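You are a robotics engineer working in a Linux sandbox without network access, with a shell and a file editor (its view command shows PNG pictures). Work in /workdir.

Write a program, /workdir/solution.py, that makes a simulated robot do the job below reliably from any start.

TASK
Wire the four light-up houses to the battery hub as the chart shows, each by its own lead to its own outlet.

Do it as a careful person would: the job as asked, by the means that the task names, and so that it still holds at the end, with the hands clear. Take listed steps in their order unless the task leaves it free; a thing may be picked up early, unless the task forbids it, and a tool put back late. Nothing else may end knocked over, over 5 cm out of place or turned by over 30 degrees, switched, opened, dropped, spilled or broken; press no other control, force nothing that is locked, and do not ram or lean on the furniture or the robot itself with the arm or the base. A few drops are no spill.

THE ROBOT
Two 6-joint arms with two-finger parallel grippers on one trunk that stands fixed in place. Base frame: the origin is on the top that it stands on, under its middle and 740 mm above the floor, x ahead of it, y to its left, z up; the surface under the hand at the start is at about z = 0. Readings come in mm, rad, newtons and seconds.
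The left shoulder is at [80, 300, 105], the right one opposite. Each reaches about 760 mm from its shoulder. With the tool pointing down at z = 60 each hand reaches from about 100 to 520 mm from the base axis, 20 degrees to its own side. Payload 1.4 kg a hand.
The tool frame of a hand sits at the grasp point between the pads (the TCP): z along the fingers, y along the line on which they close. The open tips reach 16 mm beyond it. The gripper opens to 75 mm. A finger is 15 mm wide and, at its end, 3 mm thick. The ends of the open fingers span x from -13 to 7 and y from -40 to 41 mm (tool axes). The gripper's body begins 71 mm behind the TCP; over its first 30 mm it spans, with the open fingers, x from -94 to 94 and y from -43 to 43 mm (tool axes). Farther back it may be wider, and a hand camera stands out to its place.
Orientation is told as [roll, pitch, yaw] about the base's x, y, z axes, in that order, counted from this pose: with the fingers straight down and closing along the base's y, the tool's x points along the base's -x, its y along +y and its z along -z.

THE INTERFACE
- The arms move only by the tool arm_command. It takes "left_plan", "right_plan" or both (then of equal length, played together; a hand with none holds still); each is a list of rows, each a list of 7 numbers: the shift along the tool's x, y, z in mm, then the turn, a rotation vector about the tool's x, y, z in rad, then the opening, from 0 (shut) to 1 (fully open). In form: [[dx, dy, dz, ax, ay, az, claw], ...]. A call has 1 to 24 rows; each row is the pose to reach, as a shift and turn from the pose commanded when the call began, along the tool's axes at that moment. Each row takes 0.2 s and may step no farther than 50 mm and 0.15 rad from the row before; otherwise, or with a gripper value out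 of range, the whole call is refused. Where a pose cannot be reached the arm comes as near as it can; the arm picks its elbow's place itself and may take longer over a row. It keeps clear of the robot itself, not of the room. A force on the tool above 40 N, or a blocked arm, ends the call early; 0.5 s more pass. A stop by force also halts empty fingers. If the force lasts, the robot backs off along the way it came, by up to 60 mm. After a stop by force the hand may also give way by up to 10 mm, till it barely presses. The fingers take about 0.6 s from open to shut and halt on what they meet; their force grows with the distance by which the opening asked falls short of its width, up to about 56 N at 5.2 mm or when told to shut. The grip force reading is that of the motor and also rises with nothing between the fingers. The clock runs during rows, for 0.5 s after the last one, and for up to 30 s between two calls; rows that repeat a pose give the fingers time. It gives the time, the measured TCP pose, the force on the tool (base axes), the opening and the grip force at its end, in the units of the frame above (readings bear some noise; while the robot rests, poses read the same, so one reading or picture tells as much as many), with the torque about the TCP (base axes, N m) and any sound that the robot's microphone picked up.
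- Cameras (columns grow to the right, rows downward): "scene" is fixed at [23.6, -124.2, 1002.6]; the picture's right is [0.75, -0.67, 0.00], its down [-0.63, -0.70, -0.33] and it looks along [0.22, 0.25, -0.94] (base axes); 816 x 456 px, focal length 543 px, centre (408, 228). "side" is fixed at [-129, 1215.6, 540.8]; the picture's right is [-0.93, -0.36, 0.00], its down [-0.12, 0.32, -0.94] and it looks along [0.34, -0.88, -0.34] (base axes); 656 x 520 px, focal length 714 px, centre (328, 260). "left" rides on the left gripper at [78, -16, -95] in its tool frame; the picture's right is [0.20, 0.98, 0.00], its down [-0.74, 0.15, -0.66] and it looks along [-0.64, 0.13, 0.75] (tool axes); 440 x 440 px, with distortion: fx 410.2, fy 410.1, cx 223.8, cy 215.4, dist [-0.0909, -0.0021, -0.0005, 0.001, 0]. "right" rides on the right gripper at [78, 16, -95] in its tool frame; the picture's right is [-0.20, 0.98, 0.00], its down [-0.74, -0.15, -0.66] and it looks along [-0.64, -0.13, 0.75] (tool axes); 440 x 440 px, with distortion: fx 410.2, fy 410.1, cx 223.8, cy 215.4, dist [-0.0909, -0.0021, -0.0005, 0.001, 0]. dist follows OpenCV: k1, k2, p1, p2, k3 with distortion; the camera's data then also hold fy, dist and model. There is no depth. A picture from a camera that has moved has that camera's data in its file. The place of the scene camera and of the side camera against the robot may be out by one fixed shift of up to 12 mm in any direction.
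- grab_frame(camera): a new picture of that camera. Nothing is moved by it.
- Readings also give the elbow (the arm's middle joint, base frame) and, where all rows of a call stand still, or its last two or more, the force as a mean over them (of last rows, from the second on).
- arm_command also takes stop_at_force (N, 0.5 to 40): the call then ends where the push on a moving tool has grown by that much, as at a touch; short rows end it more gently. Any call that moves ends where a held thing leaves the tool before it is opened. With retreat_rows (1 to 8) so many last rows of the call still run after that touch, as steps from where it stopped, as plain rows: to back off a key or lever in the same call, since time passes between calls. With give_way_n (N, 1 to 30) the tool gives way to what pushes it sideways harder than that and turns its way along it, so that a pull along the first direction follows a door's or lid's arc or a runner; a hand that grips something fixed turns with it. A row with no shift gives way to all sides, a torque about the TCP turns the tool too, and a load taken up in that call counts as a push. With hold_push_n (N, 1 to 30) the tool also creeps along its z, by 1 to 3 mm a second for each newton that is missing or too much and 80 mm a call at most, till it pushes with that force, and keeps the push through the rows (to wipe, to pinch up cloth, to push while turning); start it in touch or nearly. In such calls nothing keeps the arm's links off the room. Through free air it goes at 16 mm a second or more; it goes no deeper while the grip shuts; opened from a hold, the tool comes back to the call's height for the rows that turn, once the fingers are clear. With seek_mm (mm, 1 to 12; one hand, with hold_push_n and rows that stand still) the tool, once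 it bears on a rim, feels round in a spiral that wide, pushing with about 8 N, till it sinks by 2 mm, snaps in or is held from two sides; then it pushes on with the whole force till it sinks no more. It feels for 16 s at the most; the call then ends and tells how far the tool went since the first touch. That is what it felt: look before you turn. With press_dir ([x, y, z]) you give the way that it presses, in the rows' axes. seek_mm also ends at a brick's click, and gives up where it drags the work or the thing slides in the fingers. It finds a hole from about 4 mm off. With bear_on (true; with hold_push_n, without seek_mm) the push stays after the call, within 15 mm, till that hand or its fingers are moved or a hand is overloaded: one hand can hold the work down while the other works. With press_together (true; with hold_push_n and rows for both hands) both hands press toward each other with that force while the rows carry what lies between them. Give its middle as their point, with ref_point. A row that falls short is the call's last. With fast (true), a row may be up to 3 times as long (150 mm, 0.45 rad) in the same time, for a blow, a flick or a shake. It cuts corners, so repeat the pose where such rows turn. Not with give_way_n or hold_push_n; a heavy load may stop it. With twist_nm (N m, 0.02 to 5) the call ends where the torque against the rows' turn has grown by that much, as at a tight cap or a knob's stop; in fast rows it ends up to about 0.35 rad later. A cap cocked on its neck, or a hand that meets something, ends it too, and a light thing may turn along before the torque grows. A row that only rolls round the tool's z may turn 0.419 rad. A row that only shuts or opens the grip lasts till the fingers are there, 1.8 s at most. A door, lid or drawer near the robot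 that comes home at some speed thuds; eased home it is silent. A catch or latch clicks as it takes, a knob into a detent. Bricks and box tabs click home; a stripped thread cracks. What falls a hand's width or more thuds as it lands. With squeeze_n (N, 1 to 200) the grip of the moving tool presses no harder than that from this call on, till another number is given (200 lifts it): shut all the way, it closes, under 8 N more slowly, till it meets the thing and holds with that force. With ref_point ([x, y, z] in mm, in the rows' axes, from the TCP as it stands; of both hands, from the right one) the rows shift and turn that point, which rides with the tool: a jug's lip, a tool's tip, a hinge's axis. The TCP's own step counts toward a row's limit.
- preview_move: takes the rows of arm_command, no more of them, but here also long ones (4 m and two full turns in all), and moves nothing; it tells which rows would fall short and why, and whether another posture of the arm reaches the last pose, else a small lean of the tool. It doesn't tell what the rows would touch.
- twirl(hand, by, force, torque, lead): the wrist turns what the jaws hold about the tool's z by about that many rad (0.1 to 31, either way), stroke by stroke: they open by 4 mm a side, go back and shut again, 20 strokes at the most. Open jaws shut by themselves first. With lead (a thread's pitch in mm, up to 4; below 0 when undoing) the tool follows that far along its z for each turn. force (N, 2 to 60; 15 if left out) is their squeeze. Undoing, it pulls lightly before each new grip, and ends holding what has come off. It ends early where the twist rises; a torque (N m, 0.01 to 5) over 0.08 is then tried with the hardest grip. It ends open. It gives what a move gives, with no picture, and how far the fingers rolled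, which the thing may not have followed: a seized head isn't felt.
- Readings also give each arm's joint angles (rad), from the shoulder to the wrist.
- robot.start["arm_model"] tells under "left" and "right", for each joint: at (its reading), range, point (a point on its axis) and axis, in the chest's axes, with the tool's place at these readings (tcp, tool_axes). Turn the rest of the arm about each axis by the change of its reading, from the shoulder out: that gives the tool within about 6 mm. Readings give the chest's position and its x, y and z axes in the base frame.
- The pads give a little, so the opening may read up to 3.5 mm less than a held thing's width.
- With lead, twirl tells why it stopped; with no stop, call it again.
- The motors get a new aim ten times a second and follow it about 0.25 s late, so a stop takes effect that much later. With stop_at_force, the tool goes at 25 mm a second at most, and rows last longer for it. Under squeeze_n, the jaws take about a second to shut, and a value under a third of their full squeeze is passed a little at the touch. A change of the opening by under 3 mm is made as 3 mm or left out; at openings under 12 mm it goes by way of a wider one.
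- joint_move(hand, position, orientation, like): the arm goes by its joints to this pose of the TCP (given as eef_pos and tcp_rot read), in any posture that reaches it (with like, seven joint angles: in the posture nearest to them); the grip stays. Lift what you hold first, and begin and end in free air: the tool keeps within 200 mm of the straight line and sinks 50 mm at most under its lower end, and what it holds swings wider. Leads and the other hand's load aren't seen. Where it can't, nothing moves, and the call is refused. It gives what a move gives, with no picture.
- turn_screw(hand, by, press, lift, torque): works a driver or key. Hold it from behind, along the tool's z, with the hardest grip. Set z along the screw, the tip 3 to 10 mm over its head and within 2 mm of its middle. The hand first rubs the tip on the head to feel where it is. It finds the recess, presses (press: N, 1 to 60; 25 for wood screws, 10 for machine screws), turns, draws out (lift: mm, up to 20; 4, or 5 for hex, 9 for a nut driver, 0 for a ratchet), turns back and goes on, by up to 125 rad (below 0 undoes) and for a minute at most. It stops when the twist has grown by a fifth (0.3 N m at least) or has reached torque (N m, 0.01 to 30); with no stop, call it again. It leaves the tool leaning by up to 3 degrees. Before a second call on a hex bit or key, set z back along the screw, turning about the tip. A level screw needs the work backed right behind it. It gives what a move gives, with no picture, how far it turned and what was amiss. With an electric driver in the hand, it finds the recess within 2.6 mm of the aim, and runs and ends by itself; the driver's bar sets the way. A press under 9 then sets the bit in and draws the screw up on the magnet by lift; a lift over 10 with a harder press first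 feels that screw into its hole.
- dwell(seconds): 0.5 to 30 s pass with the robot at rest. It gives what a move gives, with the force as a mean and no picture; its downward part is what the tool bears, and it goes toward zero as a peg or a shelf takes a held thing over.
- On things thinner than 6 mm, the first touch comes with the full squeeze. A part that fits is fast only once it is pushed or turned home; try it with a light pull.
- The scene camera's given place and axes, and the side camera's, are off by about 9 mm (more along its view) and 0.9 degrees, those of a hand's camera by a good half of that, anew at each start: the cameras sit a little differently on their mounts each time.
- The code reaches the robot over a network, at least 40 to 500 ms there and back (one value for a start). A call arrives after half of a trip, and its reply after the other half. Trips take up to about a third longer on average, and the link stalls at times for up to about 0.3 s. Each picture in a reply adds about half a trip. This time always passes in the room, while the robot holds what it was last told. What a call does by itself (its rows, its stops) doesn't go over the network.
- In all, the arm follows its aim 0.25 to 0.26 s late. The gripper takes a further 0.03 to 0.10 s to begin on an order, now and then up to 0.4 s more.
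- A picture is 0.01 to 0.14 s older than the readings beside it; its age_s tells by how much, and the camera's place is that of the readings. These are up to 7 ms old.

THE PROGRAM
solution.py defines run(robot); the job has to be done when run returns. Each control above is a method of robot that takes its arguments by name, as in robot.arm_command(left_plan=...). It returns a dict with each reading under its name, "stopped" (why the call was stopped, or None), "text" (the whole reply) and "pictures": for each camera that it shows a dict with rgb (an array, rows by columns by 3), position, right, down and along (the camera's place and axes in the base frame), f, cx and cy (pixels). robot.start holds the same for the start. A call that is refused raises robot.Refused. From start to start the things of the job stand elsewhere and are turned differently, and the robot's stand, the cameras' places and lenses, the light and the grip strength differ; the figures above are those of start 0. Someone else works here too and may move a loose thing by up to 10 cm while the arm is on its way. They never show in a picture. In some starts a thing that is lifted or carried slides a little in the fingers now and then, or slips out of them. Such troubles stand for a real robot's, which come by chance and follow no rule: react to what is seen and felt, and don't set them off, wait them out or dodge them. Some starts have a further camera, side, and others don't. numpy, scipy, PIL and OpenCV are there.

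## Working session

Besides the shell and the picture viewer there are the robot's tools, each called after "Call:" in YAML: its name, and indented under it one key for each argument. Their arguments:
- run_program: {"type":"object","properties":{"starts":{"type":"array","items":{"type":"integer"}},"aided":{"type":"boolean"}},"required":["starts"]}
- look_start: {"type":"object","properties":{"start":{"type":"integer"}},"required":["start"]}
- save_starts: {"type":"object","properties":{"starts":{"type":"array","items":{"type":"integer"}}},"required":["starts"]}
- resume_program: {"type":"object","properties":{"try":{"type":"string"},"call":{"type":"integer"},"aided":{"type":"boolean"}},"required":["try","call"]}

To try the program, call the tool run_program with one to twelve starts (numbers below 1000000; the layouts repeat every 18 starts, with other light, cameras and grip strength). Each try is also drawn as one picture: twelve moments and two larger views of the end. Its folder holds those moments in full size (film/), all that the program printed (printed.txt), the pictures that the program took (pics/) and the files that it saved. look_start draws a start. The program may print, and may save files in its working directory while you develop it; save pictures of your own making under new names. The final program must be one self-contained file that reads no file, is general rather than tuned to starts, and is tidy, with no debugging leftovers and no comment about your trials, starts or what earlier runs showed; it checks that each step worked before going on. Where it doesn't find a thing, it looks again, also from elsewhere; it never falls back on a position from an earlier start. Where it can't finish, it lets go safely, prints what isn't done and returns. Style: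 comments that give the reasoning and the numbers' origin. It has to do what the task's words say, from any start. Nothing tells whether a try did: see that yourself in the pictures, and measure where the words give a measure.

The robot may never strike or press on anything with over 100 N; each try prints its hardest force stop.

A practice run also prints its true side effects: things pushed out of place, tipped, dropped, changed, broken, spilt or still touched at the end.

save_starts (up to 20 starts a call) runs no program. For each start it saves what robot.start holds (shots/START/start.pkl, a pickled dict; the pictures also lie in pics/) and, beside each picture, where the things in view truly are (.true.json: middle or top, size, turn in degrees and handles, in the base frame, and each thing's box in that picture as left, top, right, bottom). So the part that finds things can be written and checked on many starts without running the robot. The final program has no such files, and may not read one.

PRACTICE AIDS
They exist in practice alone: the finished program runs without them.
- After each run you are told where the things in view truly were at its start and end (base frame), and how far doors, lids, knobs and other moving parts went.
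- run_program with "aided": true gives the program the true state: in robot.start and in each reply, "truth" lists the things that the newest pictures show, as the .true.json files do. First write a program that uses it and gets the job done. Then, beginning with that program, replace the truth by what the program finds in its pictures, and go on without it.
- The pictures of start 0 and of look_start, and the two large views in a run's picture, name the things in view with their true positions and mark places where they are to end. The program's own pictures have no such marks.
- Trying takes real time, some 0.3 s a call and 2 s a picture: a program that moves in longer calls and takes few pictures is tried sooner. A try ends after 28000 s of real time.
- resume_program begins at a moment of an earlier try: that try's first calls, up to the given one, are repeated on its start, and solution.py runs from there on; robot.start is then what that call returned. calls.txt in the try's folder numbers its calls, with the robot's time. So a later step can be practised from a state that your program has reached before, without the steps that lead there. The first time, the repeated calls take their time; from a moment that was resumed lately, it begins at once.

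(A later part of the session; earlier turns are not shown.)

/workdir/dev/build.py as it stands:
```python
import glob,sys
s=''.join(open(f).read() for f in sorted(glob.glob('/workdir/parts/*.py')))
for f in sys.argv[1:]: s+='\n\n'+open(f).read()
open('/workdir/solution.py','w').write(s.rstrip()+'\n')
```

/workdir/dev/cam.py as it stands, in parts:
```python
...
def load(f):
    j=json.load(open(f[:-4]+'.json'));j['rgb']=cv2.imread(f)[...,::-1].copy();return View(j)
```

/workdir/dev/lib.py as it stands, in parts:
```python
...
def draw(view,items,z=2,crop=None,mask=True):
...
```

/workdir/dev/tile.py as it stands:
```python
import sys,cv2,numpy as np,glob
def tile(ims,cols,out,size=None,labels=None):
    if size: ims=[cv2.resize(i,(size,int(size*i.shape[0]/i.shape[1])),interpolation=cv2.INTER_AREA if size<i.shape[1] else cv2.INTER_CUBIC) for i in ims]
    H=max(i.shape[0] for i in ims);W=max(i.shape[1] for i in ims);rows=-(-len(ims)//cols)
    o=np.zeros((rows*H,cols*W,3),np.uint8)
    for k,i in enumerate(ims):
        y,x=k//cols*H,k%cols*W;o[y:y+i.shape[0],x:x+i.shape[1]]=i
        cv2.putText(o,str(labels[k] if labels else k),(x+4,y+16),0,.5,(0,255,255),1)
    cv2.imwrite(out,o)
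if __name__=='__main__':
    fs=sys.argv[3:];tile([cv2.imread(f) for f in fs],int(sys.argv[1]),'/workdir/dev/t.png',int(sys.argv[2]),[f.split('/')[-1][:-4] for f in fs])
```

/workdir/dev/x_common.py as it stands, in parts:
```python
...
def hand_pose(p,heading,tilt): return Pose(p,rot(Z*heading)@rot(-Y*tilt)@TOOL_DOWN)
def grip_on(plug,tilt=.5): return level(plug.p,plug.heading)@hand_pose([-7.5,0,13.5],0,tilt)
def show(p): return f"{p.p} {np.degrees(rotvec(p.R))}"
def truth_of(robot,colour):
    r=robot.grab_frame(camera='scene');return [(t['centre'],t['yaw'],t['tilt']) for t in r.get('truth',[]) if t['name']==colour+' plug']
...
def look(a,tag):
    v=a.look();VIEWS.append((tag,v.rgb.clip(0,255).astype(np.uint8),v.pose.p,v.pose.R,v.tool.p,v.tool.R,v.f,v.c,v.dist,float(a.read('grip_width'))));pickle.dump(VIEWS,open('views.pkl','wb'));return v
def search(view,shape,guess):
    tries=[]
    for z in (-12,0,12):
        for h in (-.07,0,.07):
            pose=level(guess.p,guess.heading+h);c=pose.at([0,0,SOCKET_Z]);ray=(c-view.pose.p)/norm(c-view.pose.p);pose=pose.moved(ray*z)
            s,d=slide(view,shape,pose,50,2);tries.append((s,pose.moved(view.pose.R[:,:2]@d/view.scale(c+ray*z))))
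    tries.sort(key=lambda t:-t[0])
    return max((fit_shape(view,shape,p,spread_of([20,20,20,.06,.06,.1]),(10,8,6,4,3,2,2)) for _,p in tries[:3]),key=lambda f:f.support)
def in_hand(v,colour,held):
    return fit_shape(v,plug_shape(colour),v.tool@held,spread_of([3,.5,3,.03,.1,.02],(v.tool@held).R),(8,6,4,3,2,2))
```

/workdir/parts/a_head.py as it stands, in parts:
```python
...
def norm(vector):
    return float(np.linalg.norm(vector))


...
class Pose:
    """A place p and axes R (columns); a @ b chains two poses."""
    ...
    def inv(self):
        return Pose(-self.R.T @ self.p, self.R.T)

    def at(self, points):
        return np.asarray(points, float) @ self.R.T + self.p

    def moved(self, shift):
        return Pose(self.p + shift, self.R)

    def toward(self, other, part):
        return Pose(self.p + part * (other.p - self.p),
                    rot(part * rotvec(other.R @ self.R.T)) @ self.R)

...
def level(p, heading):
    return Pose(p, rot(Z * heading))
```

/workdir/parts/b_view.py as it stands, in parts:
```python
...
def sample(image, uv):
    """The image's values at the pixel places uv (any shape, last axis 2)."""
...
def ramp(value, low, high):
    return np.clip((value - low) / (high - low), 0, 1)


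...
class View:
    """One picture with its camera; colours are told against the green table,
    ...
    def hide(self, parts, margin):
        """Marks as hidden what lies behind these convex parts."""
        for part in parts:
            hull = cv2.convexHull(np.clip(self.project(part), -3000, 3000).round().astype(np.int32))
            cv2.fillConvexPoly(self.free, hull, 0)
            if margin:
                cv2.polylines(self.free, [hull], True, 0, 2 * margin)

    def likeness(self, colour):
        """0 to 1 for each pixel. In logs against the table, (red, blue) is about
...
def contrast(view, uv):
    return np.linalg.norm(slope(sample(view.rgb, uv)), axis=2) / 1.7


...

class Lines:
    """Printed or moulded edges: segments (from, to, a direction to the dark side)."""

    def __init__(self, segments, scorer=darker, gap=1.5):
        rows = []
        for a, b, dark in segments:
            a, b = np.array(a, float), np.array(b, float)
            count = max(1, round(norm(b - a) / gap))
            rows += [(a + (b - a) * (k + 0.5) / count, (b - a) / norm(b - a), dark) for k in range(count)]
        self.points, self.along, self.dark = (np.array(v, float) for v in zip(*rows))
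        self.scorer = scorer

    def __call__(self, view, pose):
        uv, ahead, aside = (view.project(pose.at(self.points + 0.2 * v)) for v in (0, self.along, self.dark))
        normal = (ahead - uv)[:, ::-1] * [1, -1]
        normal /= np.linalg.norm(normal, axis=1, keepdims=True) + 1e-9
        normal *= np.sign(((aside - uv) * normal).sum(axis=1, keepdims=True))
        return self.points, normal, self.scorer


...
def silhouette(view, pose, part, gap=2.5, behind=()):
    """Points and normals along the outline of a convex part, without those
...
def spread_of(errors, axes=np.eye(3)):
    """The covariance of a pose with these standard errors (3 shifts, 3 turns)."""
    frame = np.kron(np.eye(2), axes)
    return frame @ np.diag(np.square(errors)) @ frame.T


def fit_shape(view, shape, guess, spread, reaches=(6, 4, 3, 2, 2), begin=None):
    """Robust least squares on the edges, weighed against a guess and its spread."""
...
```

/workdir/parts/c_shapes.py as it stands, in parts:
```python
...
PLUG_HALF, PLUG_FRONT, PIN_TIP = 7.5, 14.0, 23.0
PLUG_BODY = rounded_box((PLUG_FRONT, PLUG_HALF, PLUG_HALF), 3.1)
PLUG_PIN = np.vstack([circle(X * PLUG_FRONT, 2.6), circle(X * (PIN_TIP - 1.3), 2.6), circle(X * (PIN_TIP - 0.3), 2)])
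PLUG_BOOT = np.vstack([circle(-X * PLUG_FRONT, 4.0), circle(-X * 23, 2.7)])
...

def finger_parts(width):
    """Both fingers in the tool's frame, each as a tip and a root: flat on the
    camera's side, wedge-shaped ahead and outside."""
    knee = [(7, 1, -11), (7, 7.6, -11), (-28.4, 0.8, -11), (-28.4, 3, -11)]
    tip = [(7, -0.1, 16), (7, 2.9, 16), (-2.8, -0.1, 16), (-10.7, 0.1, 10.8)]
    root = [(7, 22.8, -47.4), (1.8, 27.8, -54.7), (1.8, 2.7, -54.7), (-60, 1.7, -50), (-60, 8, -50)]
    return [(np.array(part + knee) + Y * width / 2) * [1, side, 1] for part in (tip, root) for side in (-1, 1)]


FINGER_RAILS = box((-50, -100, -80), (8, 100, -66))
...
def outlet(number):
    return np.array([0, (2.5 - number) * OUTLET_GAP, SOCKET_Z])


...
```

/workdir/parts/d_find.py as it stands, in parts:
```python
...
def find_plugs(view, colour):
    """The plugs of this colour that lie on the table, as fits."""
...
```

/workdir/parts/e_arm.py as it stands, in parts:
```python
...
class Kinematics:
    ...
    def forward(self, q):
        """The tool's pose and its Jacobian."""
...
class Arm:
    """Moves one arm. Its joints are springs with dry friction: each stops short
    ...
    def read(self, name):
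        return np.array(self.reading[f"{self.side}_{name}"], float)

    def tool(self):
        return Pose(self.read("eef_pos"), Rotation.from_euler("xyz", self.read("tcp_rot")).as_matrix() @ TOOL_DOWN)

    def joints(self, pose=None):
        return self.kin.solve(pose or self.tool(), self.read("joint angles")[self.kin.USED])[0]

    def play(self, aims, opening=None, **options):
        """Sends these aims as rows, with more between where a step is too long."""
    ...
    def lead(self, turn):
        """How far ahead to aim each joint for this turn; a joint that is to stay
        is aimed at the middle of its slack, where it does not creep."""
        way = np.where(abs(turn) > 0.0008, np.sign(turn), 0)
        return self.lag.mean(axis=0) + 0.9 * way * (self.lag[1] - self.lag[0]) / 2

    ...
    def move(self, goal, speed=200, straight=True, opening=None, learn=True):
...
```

Call:
run_program:
  starts: [5]
  aided: true

```text
start 5: the program crashed; ended at 47 s after 38 calls; force stops 0; side effects: white lead a is still touched; picture: runs/009_start5/film.png
truly, at the start (base frame, mm): yellow lead middle [283.0, -59.0, 2.0]; yellow plug middle [321.0, 83.0, 8.0], turned -117.0 degrees; yellow plug middle [355.0, 51.0, 8.0], turned -95.0 degrees; white lead middle [350.0, 310.0, 2.0]; white plug middle [308.0, 169.0, 8.0], turned -112.0 degrees; white plug middle [354.0, 178.0, 8.0], turned -95.0 degrees; red lead middle [348.0, -256.0, 2.0]; red plug middle [335.0, -119.0, 8.0], turned -96.0 degrees; red plug middle [381.0, -130.0, 8.0], turned -89.0 degrees; blue lead middle [236.0, 222.0, 2.0]; blue plug middle [151.0, 101.0, 8.0], turned -120.0 degrees; blue plug middle [198.0, 96.0, 8.0], turned -123.0 degrees; tall turned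 pedestal middle [405.0, -355.0, 36.0], turned 0.0 degrees; lamp post middle [490.0, -348.0, 41.0], turned 0.0 degrees; short turned pedestal middle [330.0, -365.0, 26.0], turned 0.0 degrees; gold deer middle [410.0, -442.0, 28.0], turned -95.0 degrees
truly, at the end (base frame, mm): yellow lead middle [283.0, -59.0, 2.0]; yellow plug middle [321.0, 83.0, 8.0], turned -117.0 degrees; yellow plug middle [355.0, 51.0, 8.0], turned -95.0 degrees; white lead middle [348.0, 338.0, 9.0]; white plug middle [402.0, 299.0, 28.0], turned 3.0 degrees; white plug middle [354.0, 178.0, 8.0], turned 79.0 degrees; red lead middle [348.0, -256.0, 2.0]; red plug middle [335.0, -119.0, 8.0], turned -96.0 degrees; red plug middle [381.0, -130.0, 8.0], turned -89.0 degrees; blue lead middle [236.0, 222.0, 2.0]; blue plug middle [151.0, 101.0, 8.0], turned -120.0 degrees; blue plug middle [198.0, 96.0, 8.0], turned -123.0 degrees; tall turned pedestal middle [405.0, -355.0, 36.0], turned 0.0 degrees; lamp post middle [490.0, -348.0, 41.0], turned 0.0 degrees; short turned pedestal middle [330.0, -365.0, 26.0], turned 0.0 degrees; gold deer middle [410.0, -442.0, 28.0], turned -95.0 degrees
   2.7] [-1.5 -1.1  2.4] 0.98 114 tip [-28.1  -1.8   5.5]
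12 arm err [-0.3 -0.1 -0.6] held [-2.1 -0.1  4.6] [ -0.4 -13.8   0.3] 0.51 house [425.6 299.8   1.9] [-1.  -1.2  2. ] 1.0 117 tip [-11.7   1.9   1.8]
4 arm err [-0.9 -0.8  0.4] held [-1.2  0.   4.1] [  0.2 -14.    0.5] 0.45 house [426.1 298.6   1.1] [-0.9 -1.2  2.2] 1.0 119 tip [-4.5  0.6  0.6]
4 arm err [-0.2  0.6  0.4] held [-1.   0.1  3.9] [  0.7 -13.6   1.2] 0.43 house [426.1 298.8   1.1] [-0.8 -1.2  2.3] 0.99 119 tip [-4.   0.8  0.2]
0 0 tip [-2.2  2.6 -0.3] [0.6 0.5 0.6] force [-6.8 -1.5 -1.8] dq [-1.  -0.2 -0.1  9.2 12.4  6.6] 14.1 []
2 1 tip [-0.3  2.4 -0.9] [0.5 0.7 0.6] force [-6.6 -0.7 -1.5] dq [-1.5  3.4 -2.7 12.1 10.4  7.1] 14.1 []
3 2 tip [-0.4  1.7 -0.9] [0.6 0.8 0.5] force [-8.6 -0.4 -1. ] dq [ 1.6  0.6  0.3 12.9 12.4  7.3] 14.1 []
4 3 tip [ 0.2  2.8 -0.7] [0.5 0.8 0.6] force [-10.3  -1.8  -1.4] dq [-2.5 -1.4  2.1 13.1 10.1  6.2] 14.1 []
   held [-0.8  0.2  3.8] [  1.4 -13.    2. ] [([402.0, 300.0, 28.0], 1.0, 77), ([354.0, 178.0, 8.0], 78.0, 90)]
6 5 tip [ 1.   2.9 -0.5] [0.5 0.9 0.5] force [-14.7  -2.5  -1.7] dq [-2.9 -4.3  4.4 15.7  9.2  2.9] 14.1 []
8 8 tip [ 1.7  2.6 -0.4] [0.4 0.8 0.6] force [-18.8  -2.5  -2.1] dq [ -2.8 -10.7  12.9  11.6   7.8   4.9] 14.1 []
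9 12 tip [2.8 2.1 0.4] [0.2 0.7 0.7] force [-25.   -3.5  -2.6] dq [ -2.9 -12.3  11.7  13.2   5.6   7.7] 14.1 []
   held [-0.8  0.1  3.7] [  1.3 -12.4   1.6] [([402.0, 299.0, 28.0], 2.0, 76), ([354.0, 178.0, 8.0], 78.0, 90)]
9 16 tip [3.9 1.8 0.8] [0.2 0.5 0.7] force [-30.   -2.8  -3.5] dq [ -2.  -12.1  10.6  10.1   6.2   9.6] 13.9 []
9 20 tip [5.  1.8 1.1] [0.1 0.3 0.9] force [-34.1  -3.3  -2.9] dq [ -2.8 -12.2  10.3   6.4   4.9  11.6] 13.9 []
Traceback (most recent call last):
  File "solution.py", line 745, in run
    a.play([a.aim.toward(a.kin.forward(q+bend+a.lead(q-q0))[0],s) for s in (.25,.5,.75,1,1)])
    ~~~~~~^^^^^^^^^^^^^^^^^^^^^^^^^^^^^^^^^^^^^^^^^^^^^^^^^^^^^^^^^^^^^^^^^^^^^^^^^^^^^^^^^^^
  File "solution.py", line 643, in play
    raise Trouble(f"the {self.side} arm was held up: {self.reading['stopped'] or self.reading[short[0]]}")
<run_path>.Trouble: the left arm was held up: stopped in row 1 (left hand): the arm was blocked (hand on something outside); the commanded pose is now the measured one
```

```bash
cd /workdir && head -12 runs/009_start5/printed.txt; cat >> dev/lib.py <<'E'
def load_views(run):
    out=[]
    for tag,rgb,cp,cR,tp,tR,f,c,dist,w in pickle.load(open(f'/workdir/runs/{run}/views.pkl','rb')):
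        v=View(dict(rgb=rgb,f=f[0],fy=f[1],cx=c[0]+.5,cy=c[1]+.5,dist=dist),Pose(cp,cR));v.tool=Pose(tp,tR);v.width=w;v.tag=tag
        v.hide([v.tool.at(q) for q in finger_parts(w)+[FINGER_RAILS]],2);out.append(v)
    return out
def sheet(run,cols=4,pick=None,size=None):
    V=load_views(run);V=V if pick is None else [V[i] for i in pick]
    tile([v.rgb.clip(0,255).astype(np.uint8)[...,::-1].copy() for v in V],cols,'/workdir/dev/t.png',size,[v.tag for v in V])
E
python3 -c "
exec(open('dev/lib.py').read());sheet('009_start5')"
```

```text
70 [307.7 166.1   7.4] [ -1.   -1.  -95.9] 0.92 err [ 0.4  4.2 71.1]
24 [308.  168.7   6.7] [ -2.1  -0.1 -96. ] 0.82 err [-0.3 -0.2 23.6]
0 [307.3 171.    8.9] [  2.5  -1.  -94.4] 0.7 err [ 0.1 -1.4 -2.7]
grip 14.1 55.4
held [-0.8 -0.1  2.3] [0.7 0.2 0.9] 1.0 32 [ 1.4 12.4  6.1]
held [-0.  -0.1  1.7] [ 0.5 -0.7  0.2] 0.73 31 13.9
50 arm err [-0.8 -0.  -2. ] held [-1.2 -0.1  2.8] [-0.5  2.1  0.5] 0.48 house [425.9 303.5   3.6] [-1.2 -1.1  2.4] 1.0 128 tip [-57.4  -1.9  10.2]
25 arm err [ 0.6 -0.8 -0. ] held [-0.2 -0.1  2.1] [ 0.7 -1.1  0.1] 0.58 house [426.  301.6   2.8] [-1.3 -1.   2.4] 0.97 123 tip [-23.4   0.9   1.5]
25 arm err [-0.8 -1.8 -0.6] held [-2.7 -0.2  5.2] [-0.9 -8.2 -0. ] 0.46 house [425.6 301.4   2.7] [-1.5 -1.1  2.4] 0.98 114 tip [-28.1  -1.8   5.5]
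12 arm err [-0.3 -0.1 -0.6] held [-2.1 -0.1  4.6] [ -0.4 -13.8   0.3] 0.51 house [425.6 299.8   1.9] [-1.  -1.2  2. ] 1.0 117 tip [-11.7   1.9   1.8]
4 arm err [-0.9 -0.8  0.4] held [-1.2  0.   4.1] [  0.2 -14.    0.5] 0.45 house [426.1 298.6   1.1] [-0.9 -1.2  2.2] 1.0 119 tip [-4.5  0.6  0.6]
4 arm err [-0.2  0.6  0.4] held [-1.   0.1  3.9] [  0.7 -13.6   1.2] 0.43 house [426.1 298.8   1.1] [-0.8 -1.2  2.3] 0.99 119 tip [-4.   0.8  0.2]
```

View /workdir/dev/t.png

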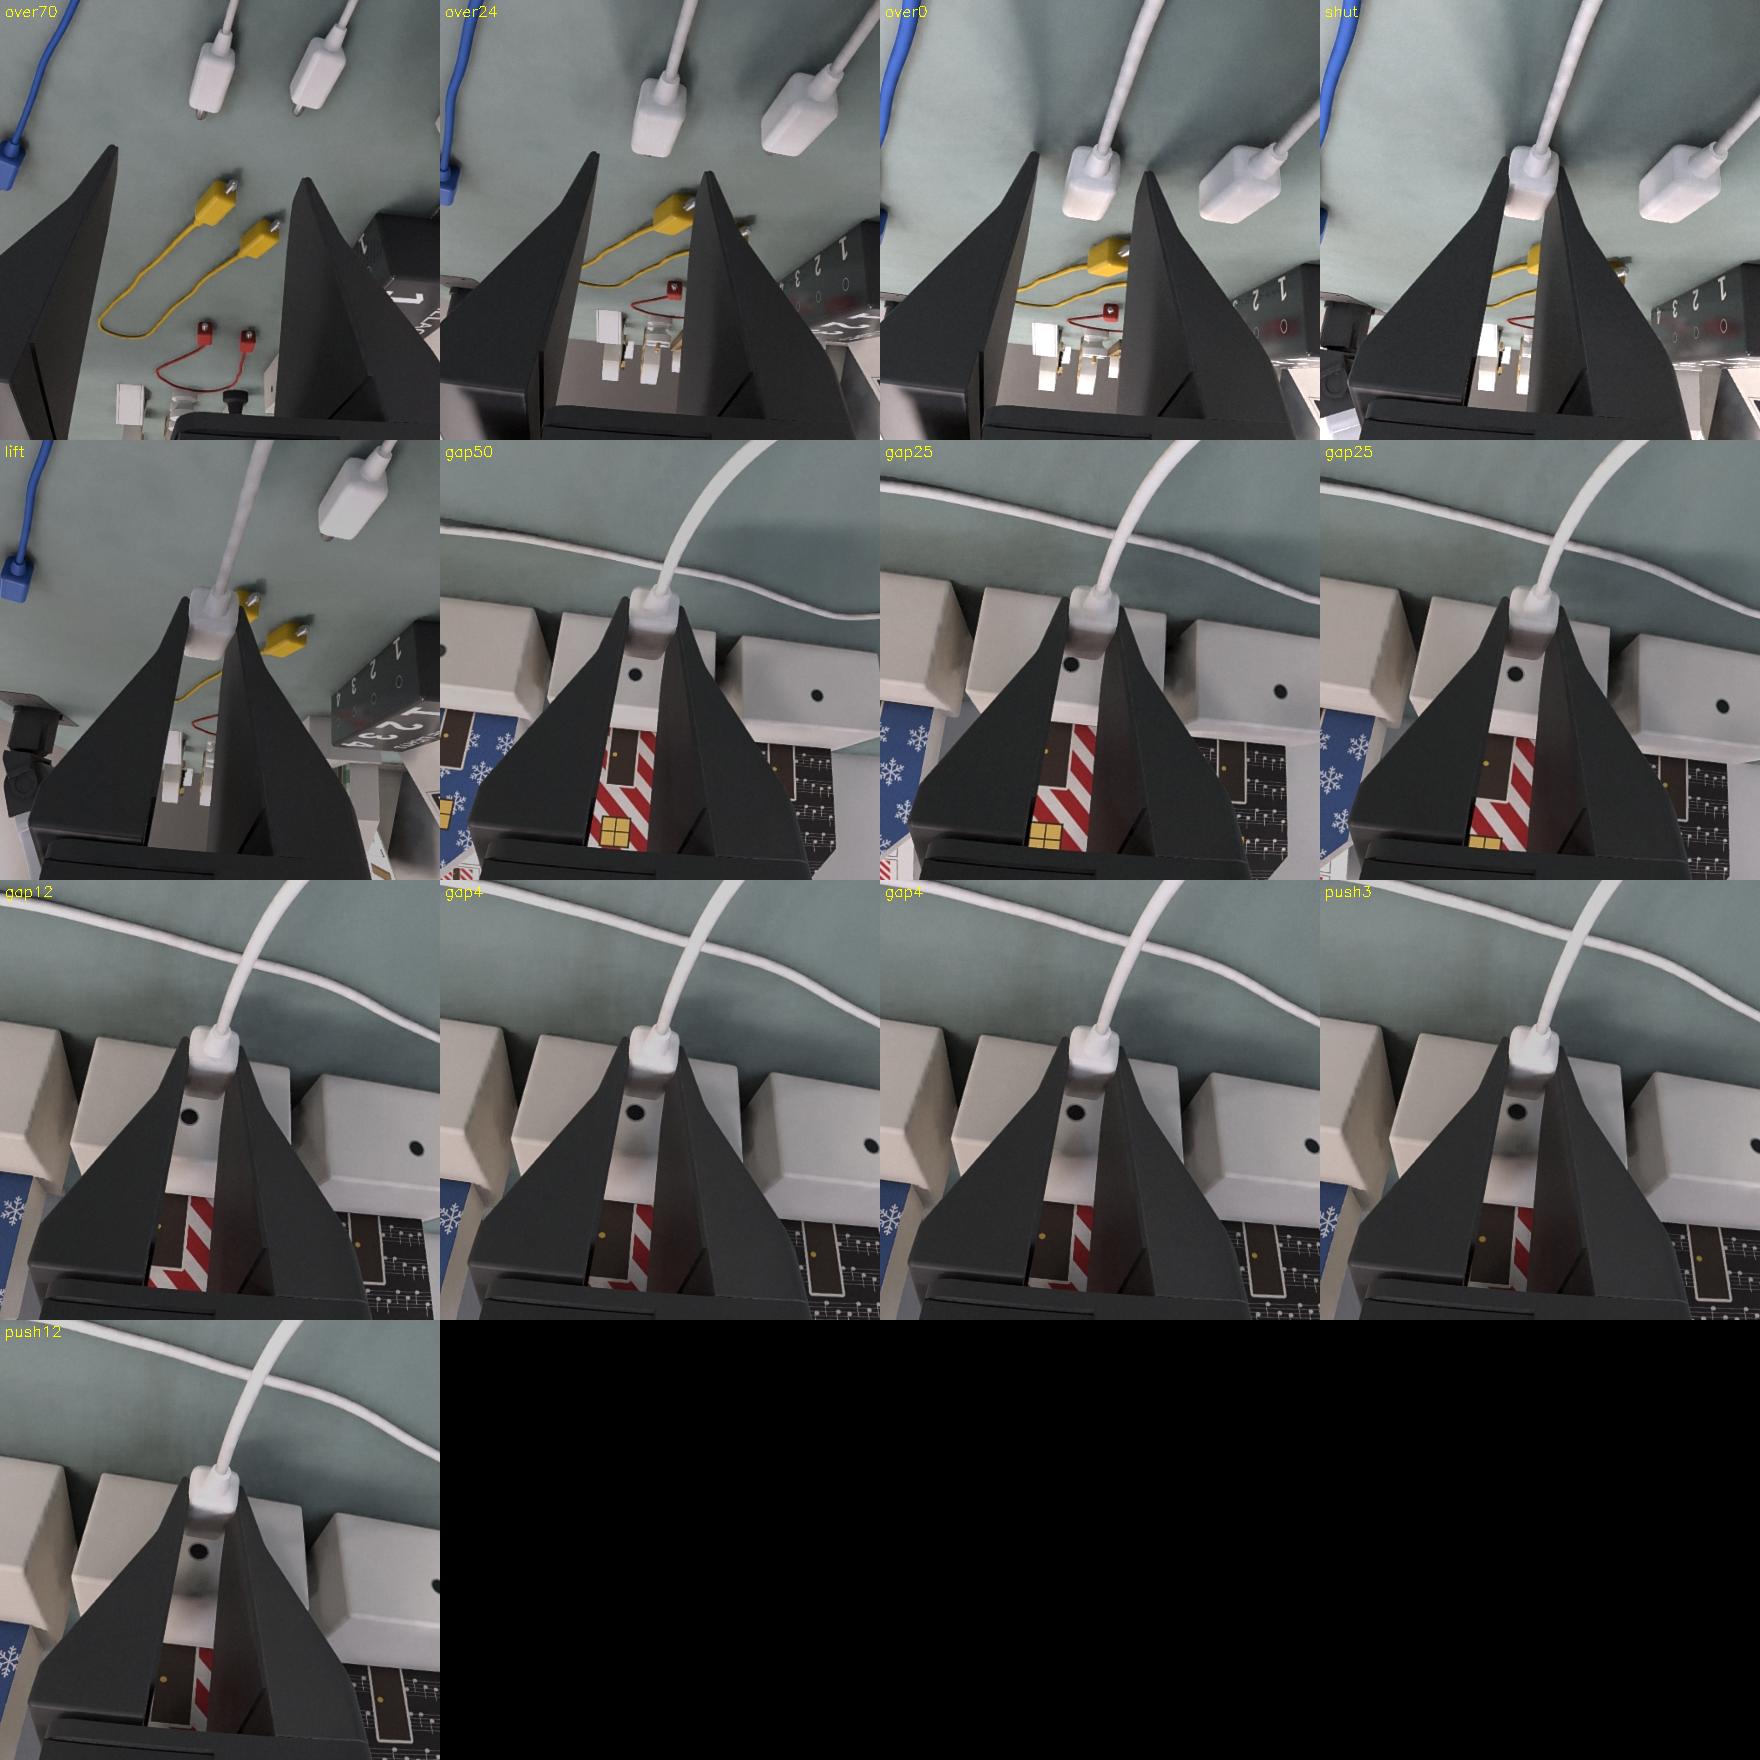

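```bash
cd /workdir && cat > dev/t_held.py <<'E'
exec(open('/workdir/dev/lib.py').read())
exec(open('/workdir/dev/x_common.py').read())
def bounding(colour):
    """edges with this colour on their inner side"""
    def scorer(view,uv):
        like=sample(view.likeness(colour),uv);inner=np.roll(like,5,axis=1);inner[:,:5]=like[:,:1]
        drop=ramp(inner-np.roll(like,-5,axis=1),0,.6)
        return contrast(view,uv)*ramp(inner,.1,.5)*(.5+.5*drop)
    return scorer
def held_shape(colour,tool,width):
    def shape(view,pose):
        points,normal=silhouette(view,pose,PLUG_BODY,1.5,[PLUG_BOOT])
        eye=tool.inv().at(view.pose.p);q=(tool.inv()@pose).at(points);side=np.sign(eye[1])
        # where the sight line crosses the near pad's plane
        t=np.clip((side*(width/2-.7)-q[:,1])/(eye[1]-q[:,1]),0,1)[:,None];c=q+t*(eye-q)
        seen=c[:,0]>7.5
        return [(points[seen],normal[seen],bounding(colour))]
    return shape
if __name__=='__main__':
    V=load_views(sys.argv[1])[3:];nom=grip_on(Pose()).inv();ims=[];colour=sys.argv[2];held=nom@Pose([-.8,0,2.3])
    for v in V:
        v.free[2:-2,2:-2]=1;sh=held_shape(colour,v.tool,v.width)
        f=fit_shape(v,sh,v.tool@held,spread_of([2,.15,2,.03,.04,.015],(v.tool@held).R),(6,4,3,2,2));h=nom.inv()@v.tool.inv()@f.pose
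        print(v.tag,show(h),'tip',h.at(X*23)-X*23,round(f.support,2),f.count);ims.append(draw(v,[(sh,f.pose)],4,crop=18,mask=False))
    tile(ims,5,'dev/t.png')
E
python3 dev/t_held.py 009_start5 white
```

```text
shut [ 0.4 -0.1  1.6] [ 0.4 -0.6 -0.2] tip [ 0.4 -0.2  1.9] 0.98 91
lift [ 0.3 -0.1  1.5] [ 0.4 -1.5 -0.5] tip [ 0.3 -0.3  2.1] 0.81 92
gap50 [-0.6 -0.   2.2] [0.3 1.9 0.7] tip [-0.6  0.2  1.5] 0.71 93
gap25 [ 0.5 -0.1  1.5] [ 0.5 -0.6 -0.4] tip [ 0.5 -0.2  1.7] 0.85 92
gap25 [ 0.2 -0.1  1.6] [ 0.6 -0.1 -0.1] tip [ 0.2 -0.1  1.7] 0.86 91
gap12 [ 0.1 -0.   1.7] [ 0.5 -0.   0.1] tip [ 0.1 -0.   1.7] 0.82 91
gap4 [ 0.2 -0.   1.6] [ 0.5 -0.2  0.1] tip [ 0.2 -0.   1.7] 0.84 91
gap4 [ 0.1 -0.   1.7] [ 0.5 -0.1  0.2] tip [0.1 0.  1.7] 0.83 91
push3 [ 0.2 -0.   1.6] [ 0.5 -0.1  0.2] tip [0.2 0.1 1.7] 0.83 91
push12 [ 0.2 -0.   1.6] [ 0.5 -0.1  0.2] tip [0.2 0.1 1.7] 0.83 91
```

View /workdir/dev/t.png

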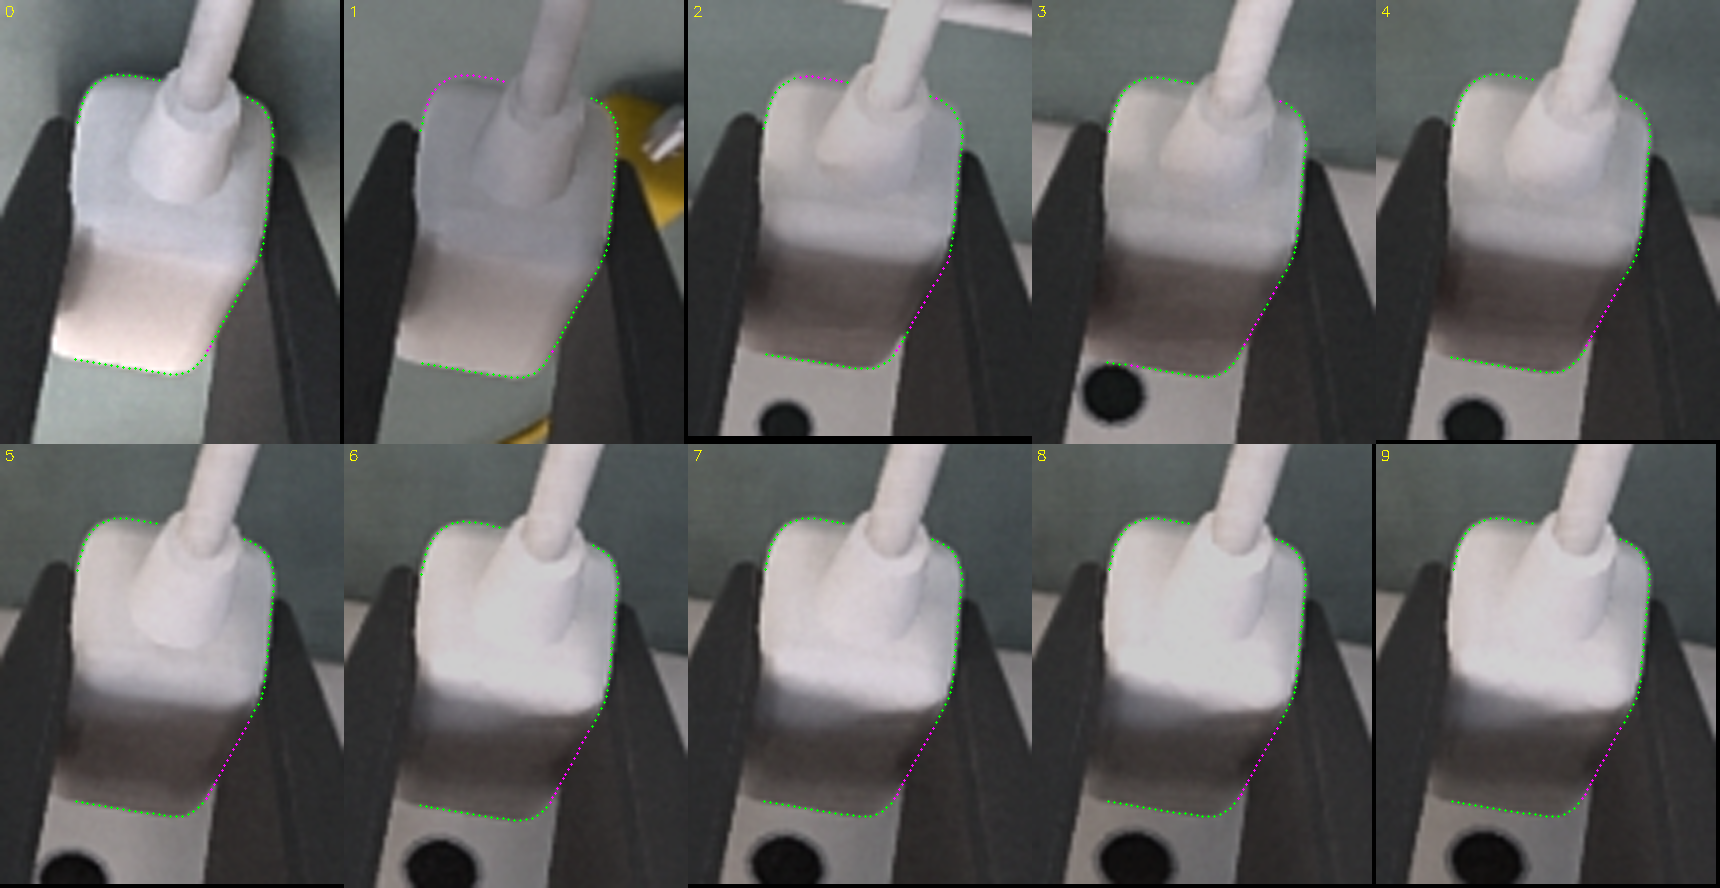

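```bash
cd /workdir && python3 - <<'E'
s=open('parts/b_view.py').read()
s=s.replace('''class Lines:''','''def bounding(colour):
    """Scores any edge, but rather one that has this colour on its inner side:
    in the hand's shadow a plug may lose its colour."""
    def scorer(view, uv):
        like = sample(view.likeness(colour), uv)
        inner, outer = (like[:, np.clip(np.arange(like.shape[1]) + k, 0, like.shape[1] - 1)] for k in (-5, 5))
        return contrast(view, uv) * (0.4 + 0.3 * inner + 0.5 * ramp(inner - outer, 0, 0.6))
    return scorer


class Lines:''')
open('parts/b_view.py','w').write(s)
s=open('parts/c_shapes.py').read()
s=s.replace('''def finger_parts''','''def held_shape(colour, tool):
    """The outline of a plug's body between the fingers, but for what the pad
    on the camera's side hides (its face ends at x = 7 in the tool's frame)."""
    def shape(view, pose):
        points, normal = silhouette(view, pose, PLUG_BODY, 1.5, [PLUG_BOOT])
        eye, local = tool.inv().at(view.pose.p), (tool.inv() @ pose).at(points)
        share = np.clip((np.sign(eye[1]) * 6.3 - local[:, 1]) / (eye[1] - local[:, 1]), 0, 1)
        seen = (share == 0) | (local[:, 0] + share * (eye[0] - local[:, 0]) > 7.5)
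        return [(points[seen], normal[seen], bounding(colour))]
    return shape


def finger_parts''')
open('parts/c_shapes.py','w').write(s)
s=open('dev/x_common.py').read()
s=s[:s.index('def in_hand')]+'''def in_hand(v,colour,held):
    free=v.free.copy();v.free[2:-2,2:-2]=1
    f=fit_shape(v,held_shape(colour,v.tool),v.tool@held,spread_of([2,.15,2,.03,.04,.015],(v.tool@held).R),(6,4,3,2,2));v.free=free
    return f
'''
open('dev/x_common.py','w').write(s)
E
cat > dev/x_grasp.py <<'E'
def run(robot):
    a=Arm(robot,'left')
    T=robot.start['truth'];key=int(sum(t['centre'][1] for t in T if 'plug' in t['name']))
    colour='white' if key%2 else 'blue';hub=key%2==0
    c=min((np.array(t['centre']) for t in T if t['name']==colour+' plug'),key=lambda c:c[0])
    a.move(hand_pose([340,293,140],0,.1))
    plug=level(c,-1.6);nom=grip_on(Pose()).inv()
    for h,tilt,op in ((60,.25,60),(24,.5,34),(0,.5,34)):
        a.move(grip_on(plug,tilt).moved(Z*h),straight=h<50,opening=op,speed=200 if h else 40)
        if h==0: a.move(grip_on(plug,tilt),speed=20)
        v=look(a,f'over{h}');fs=find_plugs(v,colour)
        if fs: plug=min(fs,key=lambda f:norm(f.pose.p-plug.p)).pose
    a.play([a.aim]*5,0)
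    v=look(a,'shut');held=v.tool.inv()@plug;held=nom@Pose((nom.inv()@held).p*[1,0,1])
    f=in_hand(v,colour,held);held=held0=v.tool.inv()@f.pose;print(colour,'held',show(nom.inv()@held),round(f.support,2),f.count)
    a.move(a.tool().moved(Z*50))
    house=level([420,0 if hub else 300,0],0);shape=hub_shape if hub else house_shape;sock=outlet(2) if hub else Z*30
    def measure(tag,first=False):
        nonlocal held,house
        v=look(a,tag);f=in_hand(v,colour,held0);held=v.tool.inv()@f.pose
        v.hide([f.pose.at(PLUG_BODY),f.pose.at(PLUG_PIN),f.pose.at(PLUG_BOOT)],3)
        g=search(v,shape,house) if first else fit_shape(v,shape,house,spread_of([3,3,3,.02,.02,.02]),(8,6,4,3,2,2));house=g.pose
        tip=(house.inv()@f.pose@Pose(X*PIN_TIP)).moved(-sock)
        print(tag,'TIP',show(tip),'held',(nom.inv()@held).at(X*23)-X*23,round(f.support,2),'house',show(house),round(g.support,2),g.count);return tip
    for gap,up in ((50,15),(20,0),(6,0),(6,0),(6,0),(6,0),(6,0)):
        goal=house@Pose(sock+[-PIN_TIP-gap,0,up])@held.inv()
        a.move(goal,speed=200 if gap>40 else 50);tip=measure(f'gap{gap}',gap>40)
        if gap==6 and norm(tip.p[1:])<.7: break
    q0=a.joints();H=house
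    for depth,F in ((-1,0),(2,1),(4,2),(6,4),(8,7),(9,11),(9,15),(9,19)):
        goal=H@Pose(sock+[-PIN_TIP+depth,0,0])@held.inv();q=a.joints(goal);tool,J=a.kin.forward(q);f=H.R[:,0]*F
        bend=J.T@np.r_[f,np.cross(H.at(sock)-tool.p,f)]/a.STIFFNESS
        try: a.play([a.aim.toward(a.kin.forward(q+bend+a.lead(q-q0))[0],s) for s in (.25,.5,.75,1,1)])
        except Trouble as e: print(e);break
        tip=H.inv()@a.tool()@held@Pose(X*PIN_TIP)
        print('  ',depth,F,'read',show(tip.moved(-sock)),'force',a.read('force'),[v for k,v in a.reading.items() if 'sound' in k]);measure(f'push{F}')
    print(truth_of(robot,colour))
    a.move(a.tool(),learn=False);measure('relaxed');a.play([a.aim]*4,32);a.move(a.tool().moved([-20,0,50]),speed=60);look(a,'after');print(truth_of(robot,colour))
E
python3 dev/build.py dev/x_common.py dev/x_grasp.py; python3 - <<'E'
import json,glob
for s in range(18):
    T=json.load(open(glob.glob(f'/workdir/shots/{s}/pics/*scene.true.json')[0]))['things'];print(s,int(sum(t['centre'][1] for t in T if 'plug' in t['name']))%2,end=' | ')
E
```

```text
0 1 | 1 1 | 2 0 | 3 1 | 4 0 | 5 1 | 6 1 | 7 0 | 8 0 | 9 1 | 10 0 | 11 0 | 12 1 | 13 1 | 14 0 | 15 1 | 16 0 | 17 0 | 
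```

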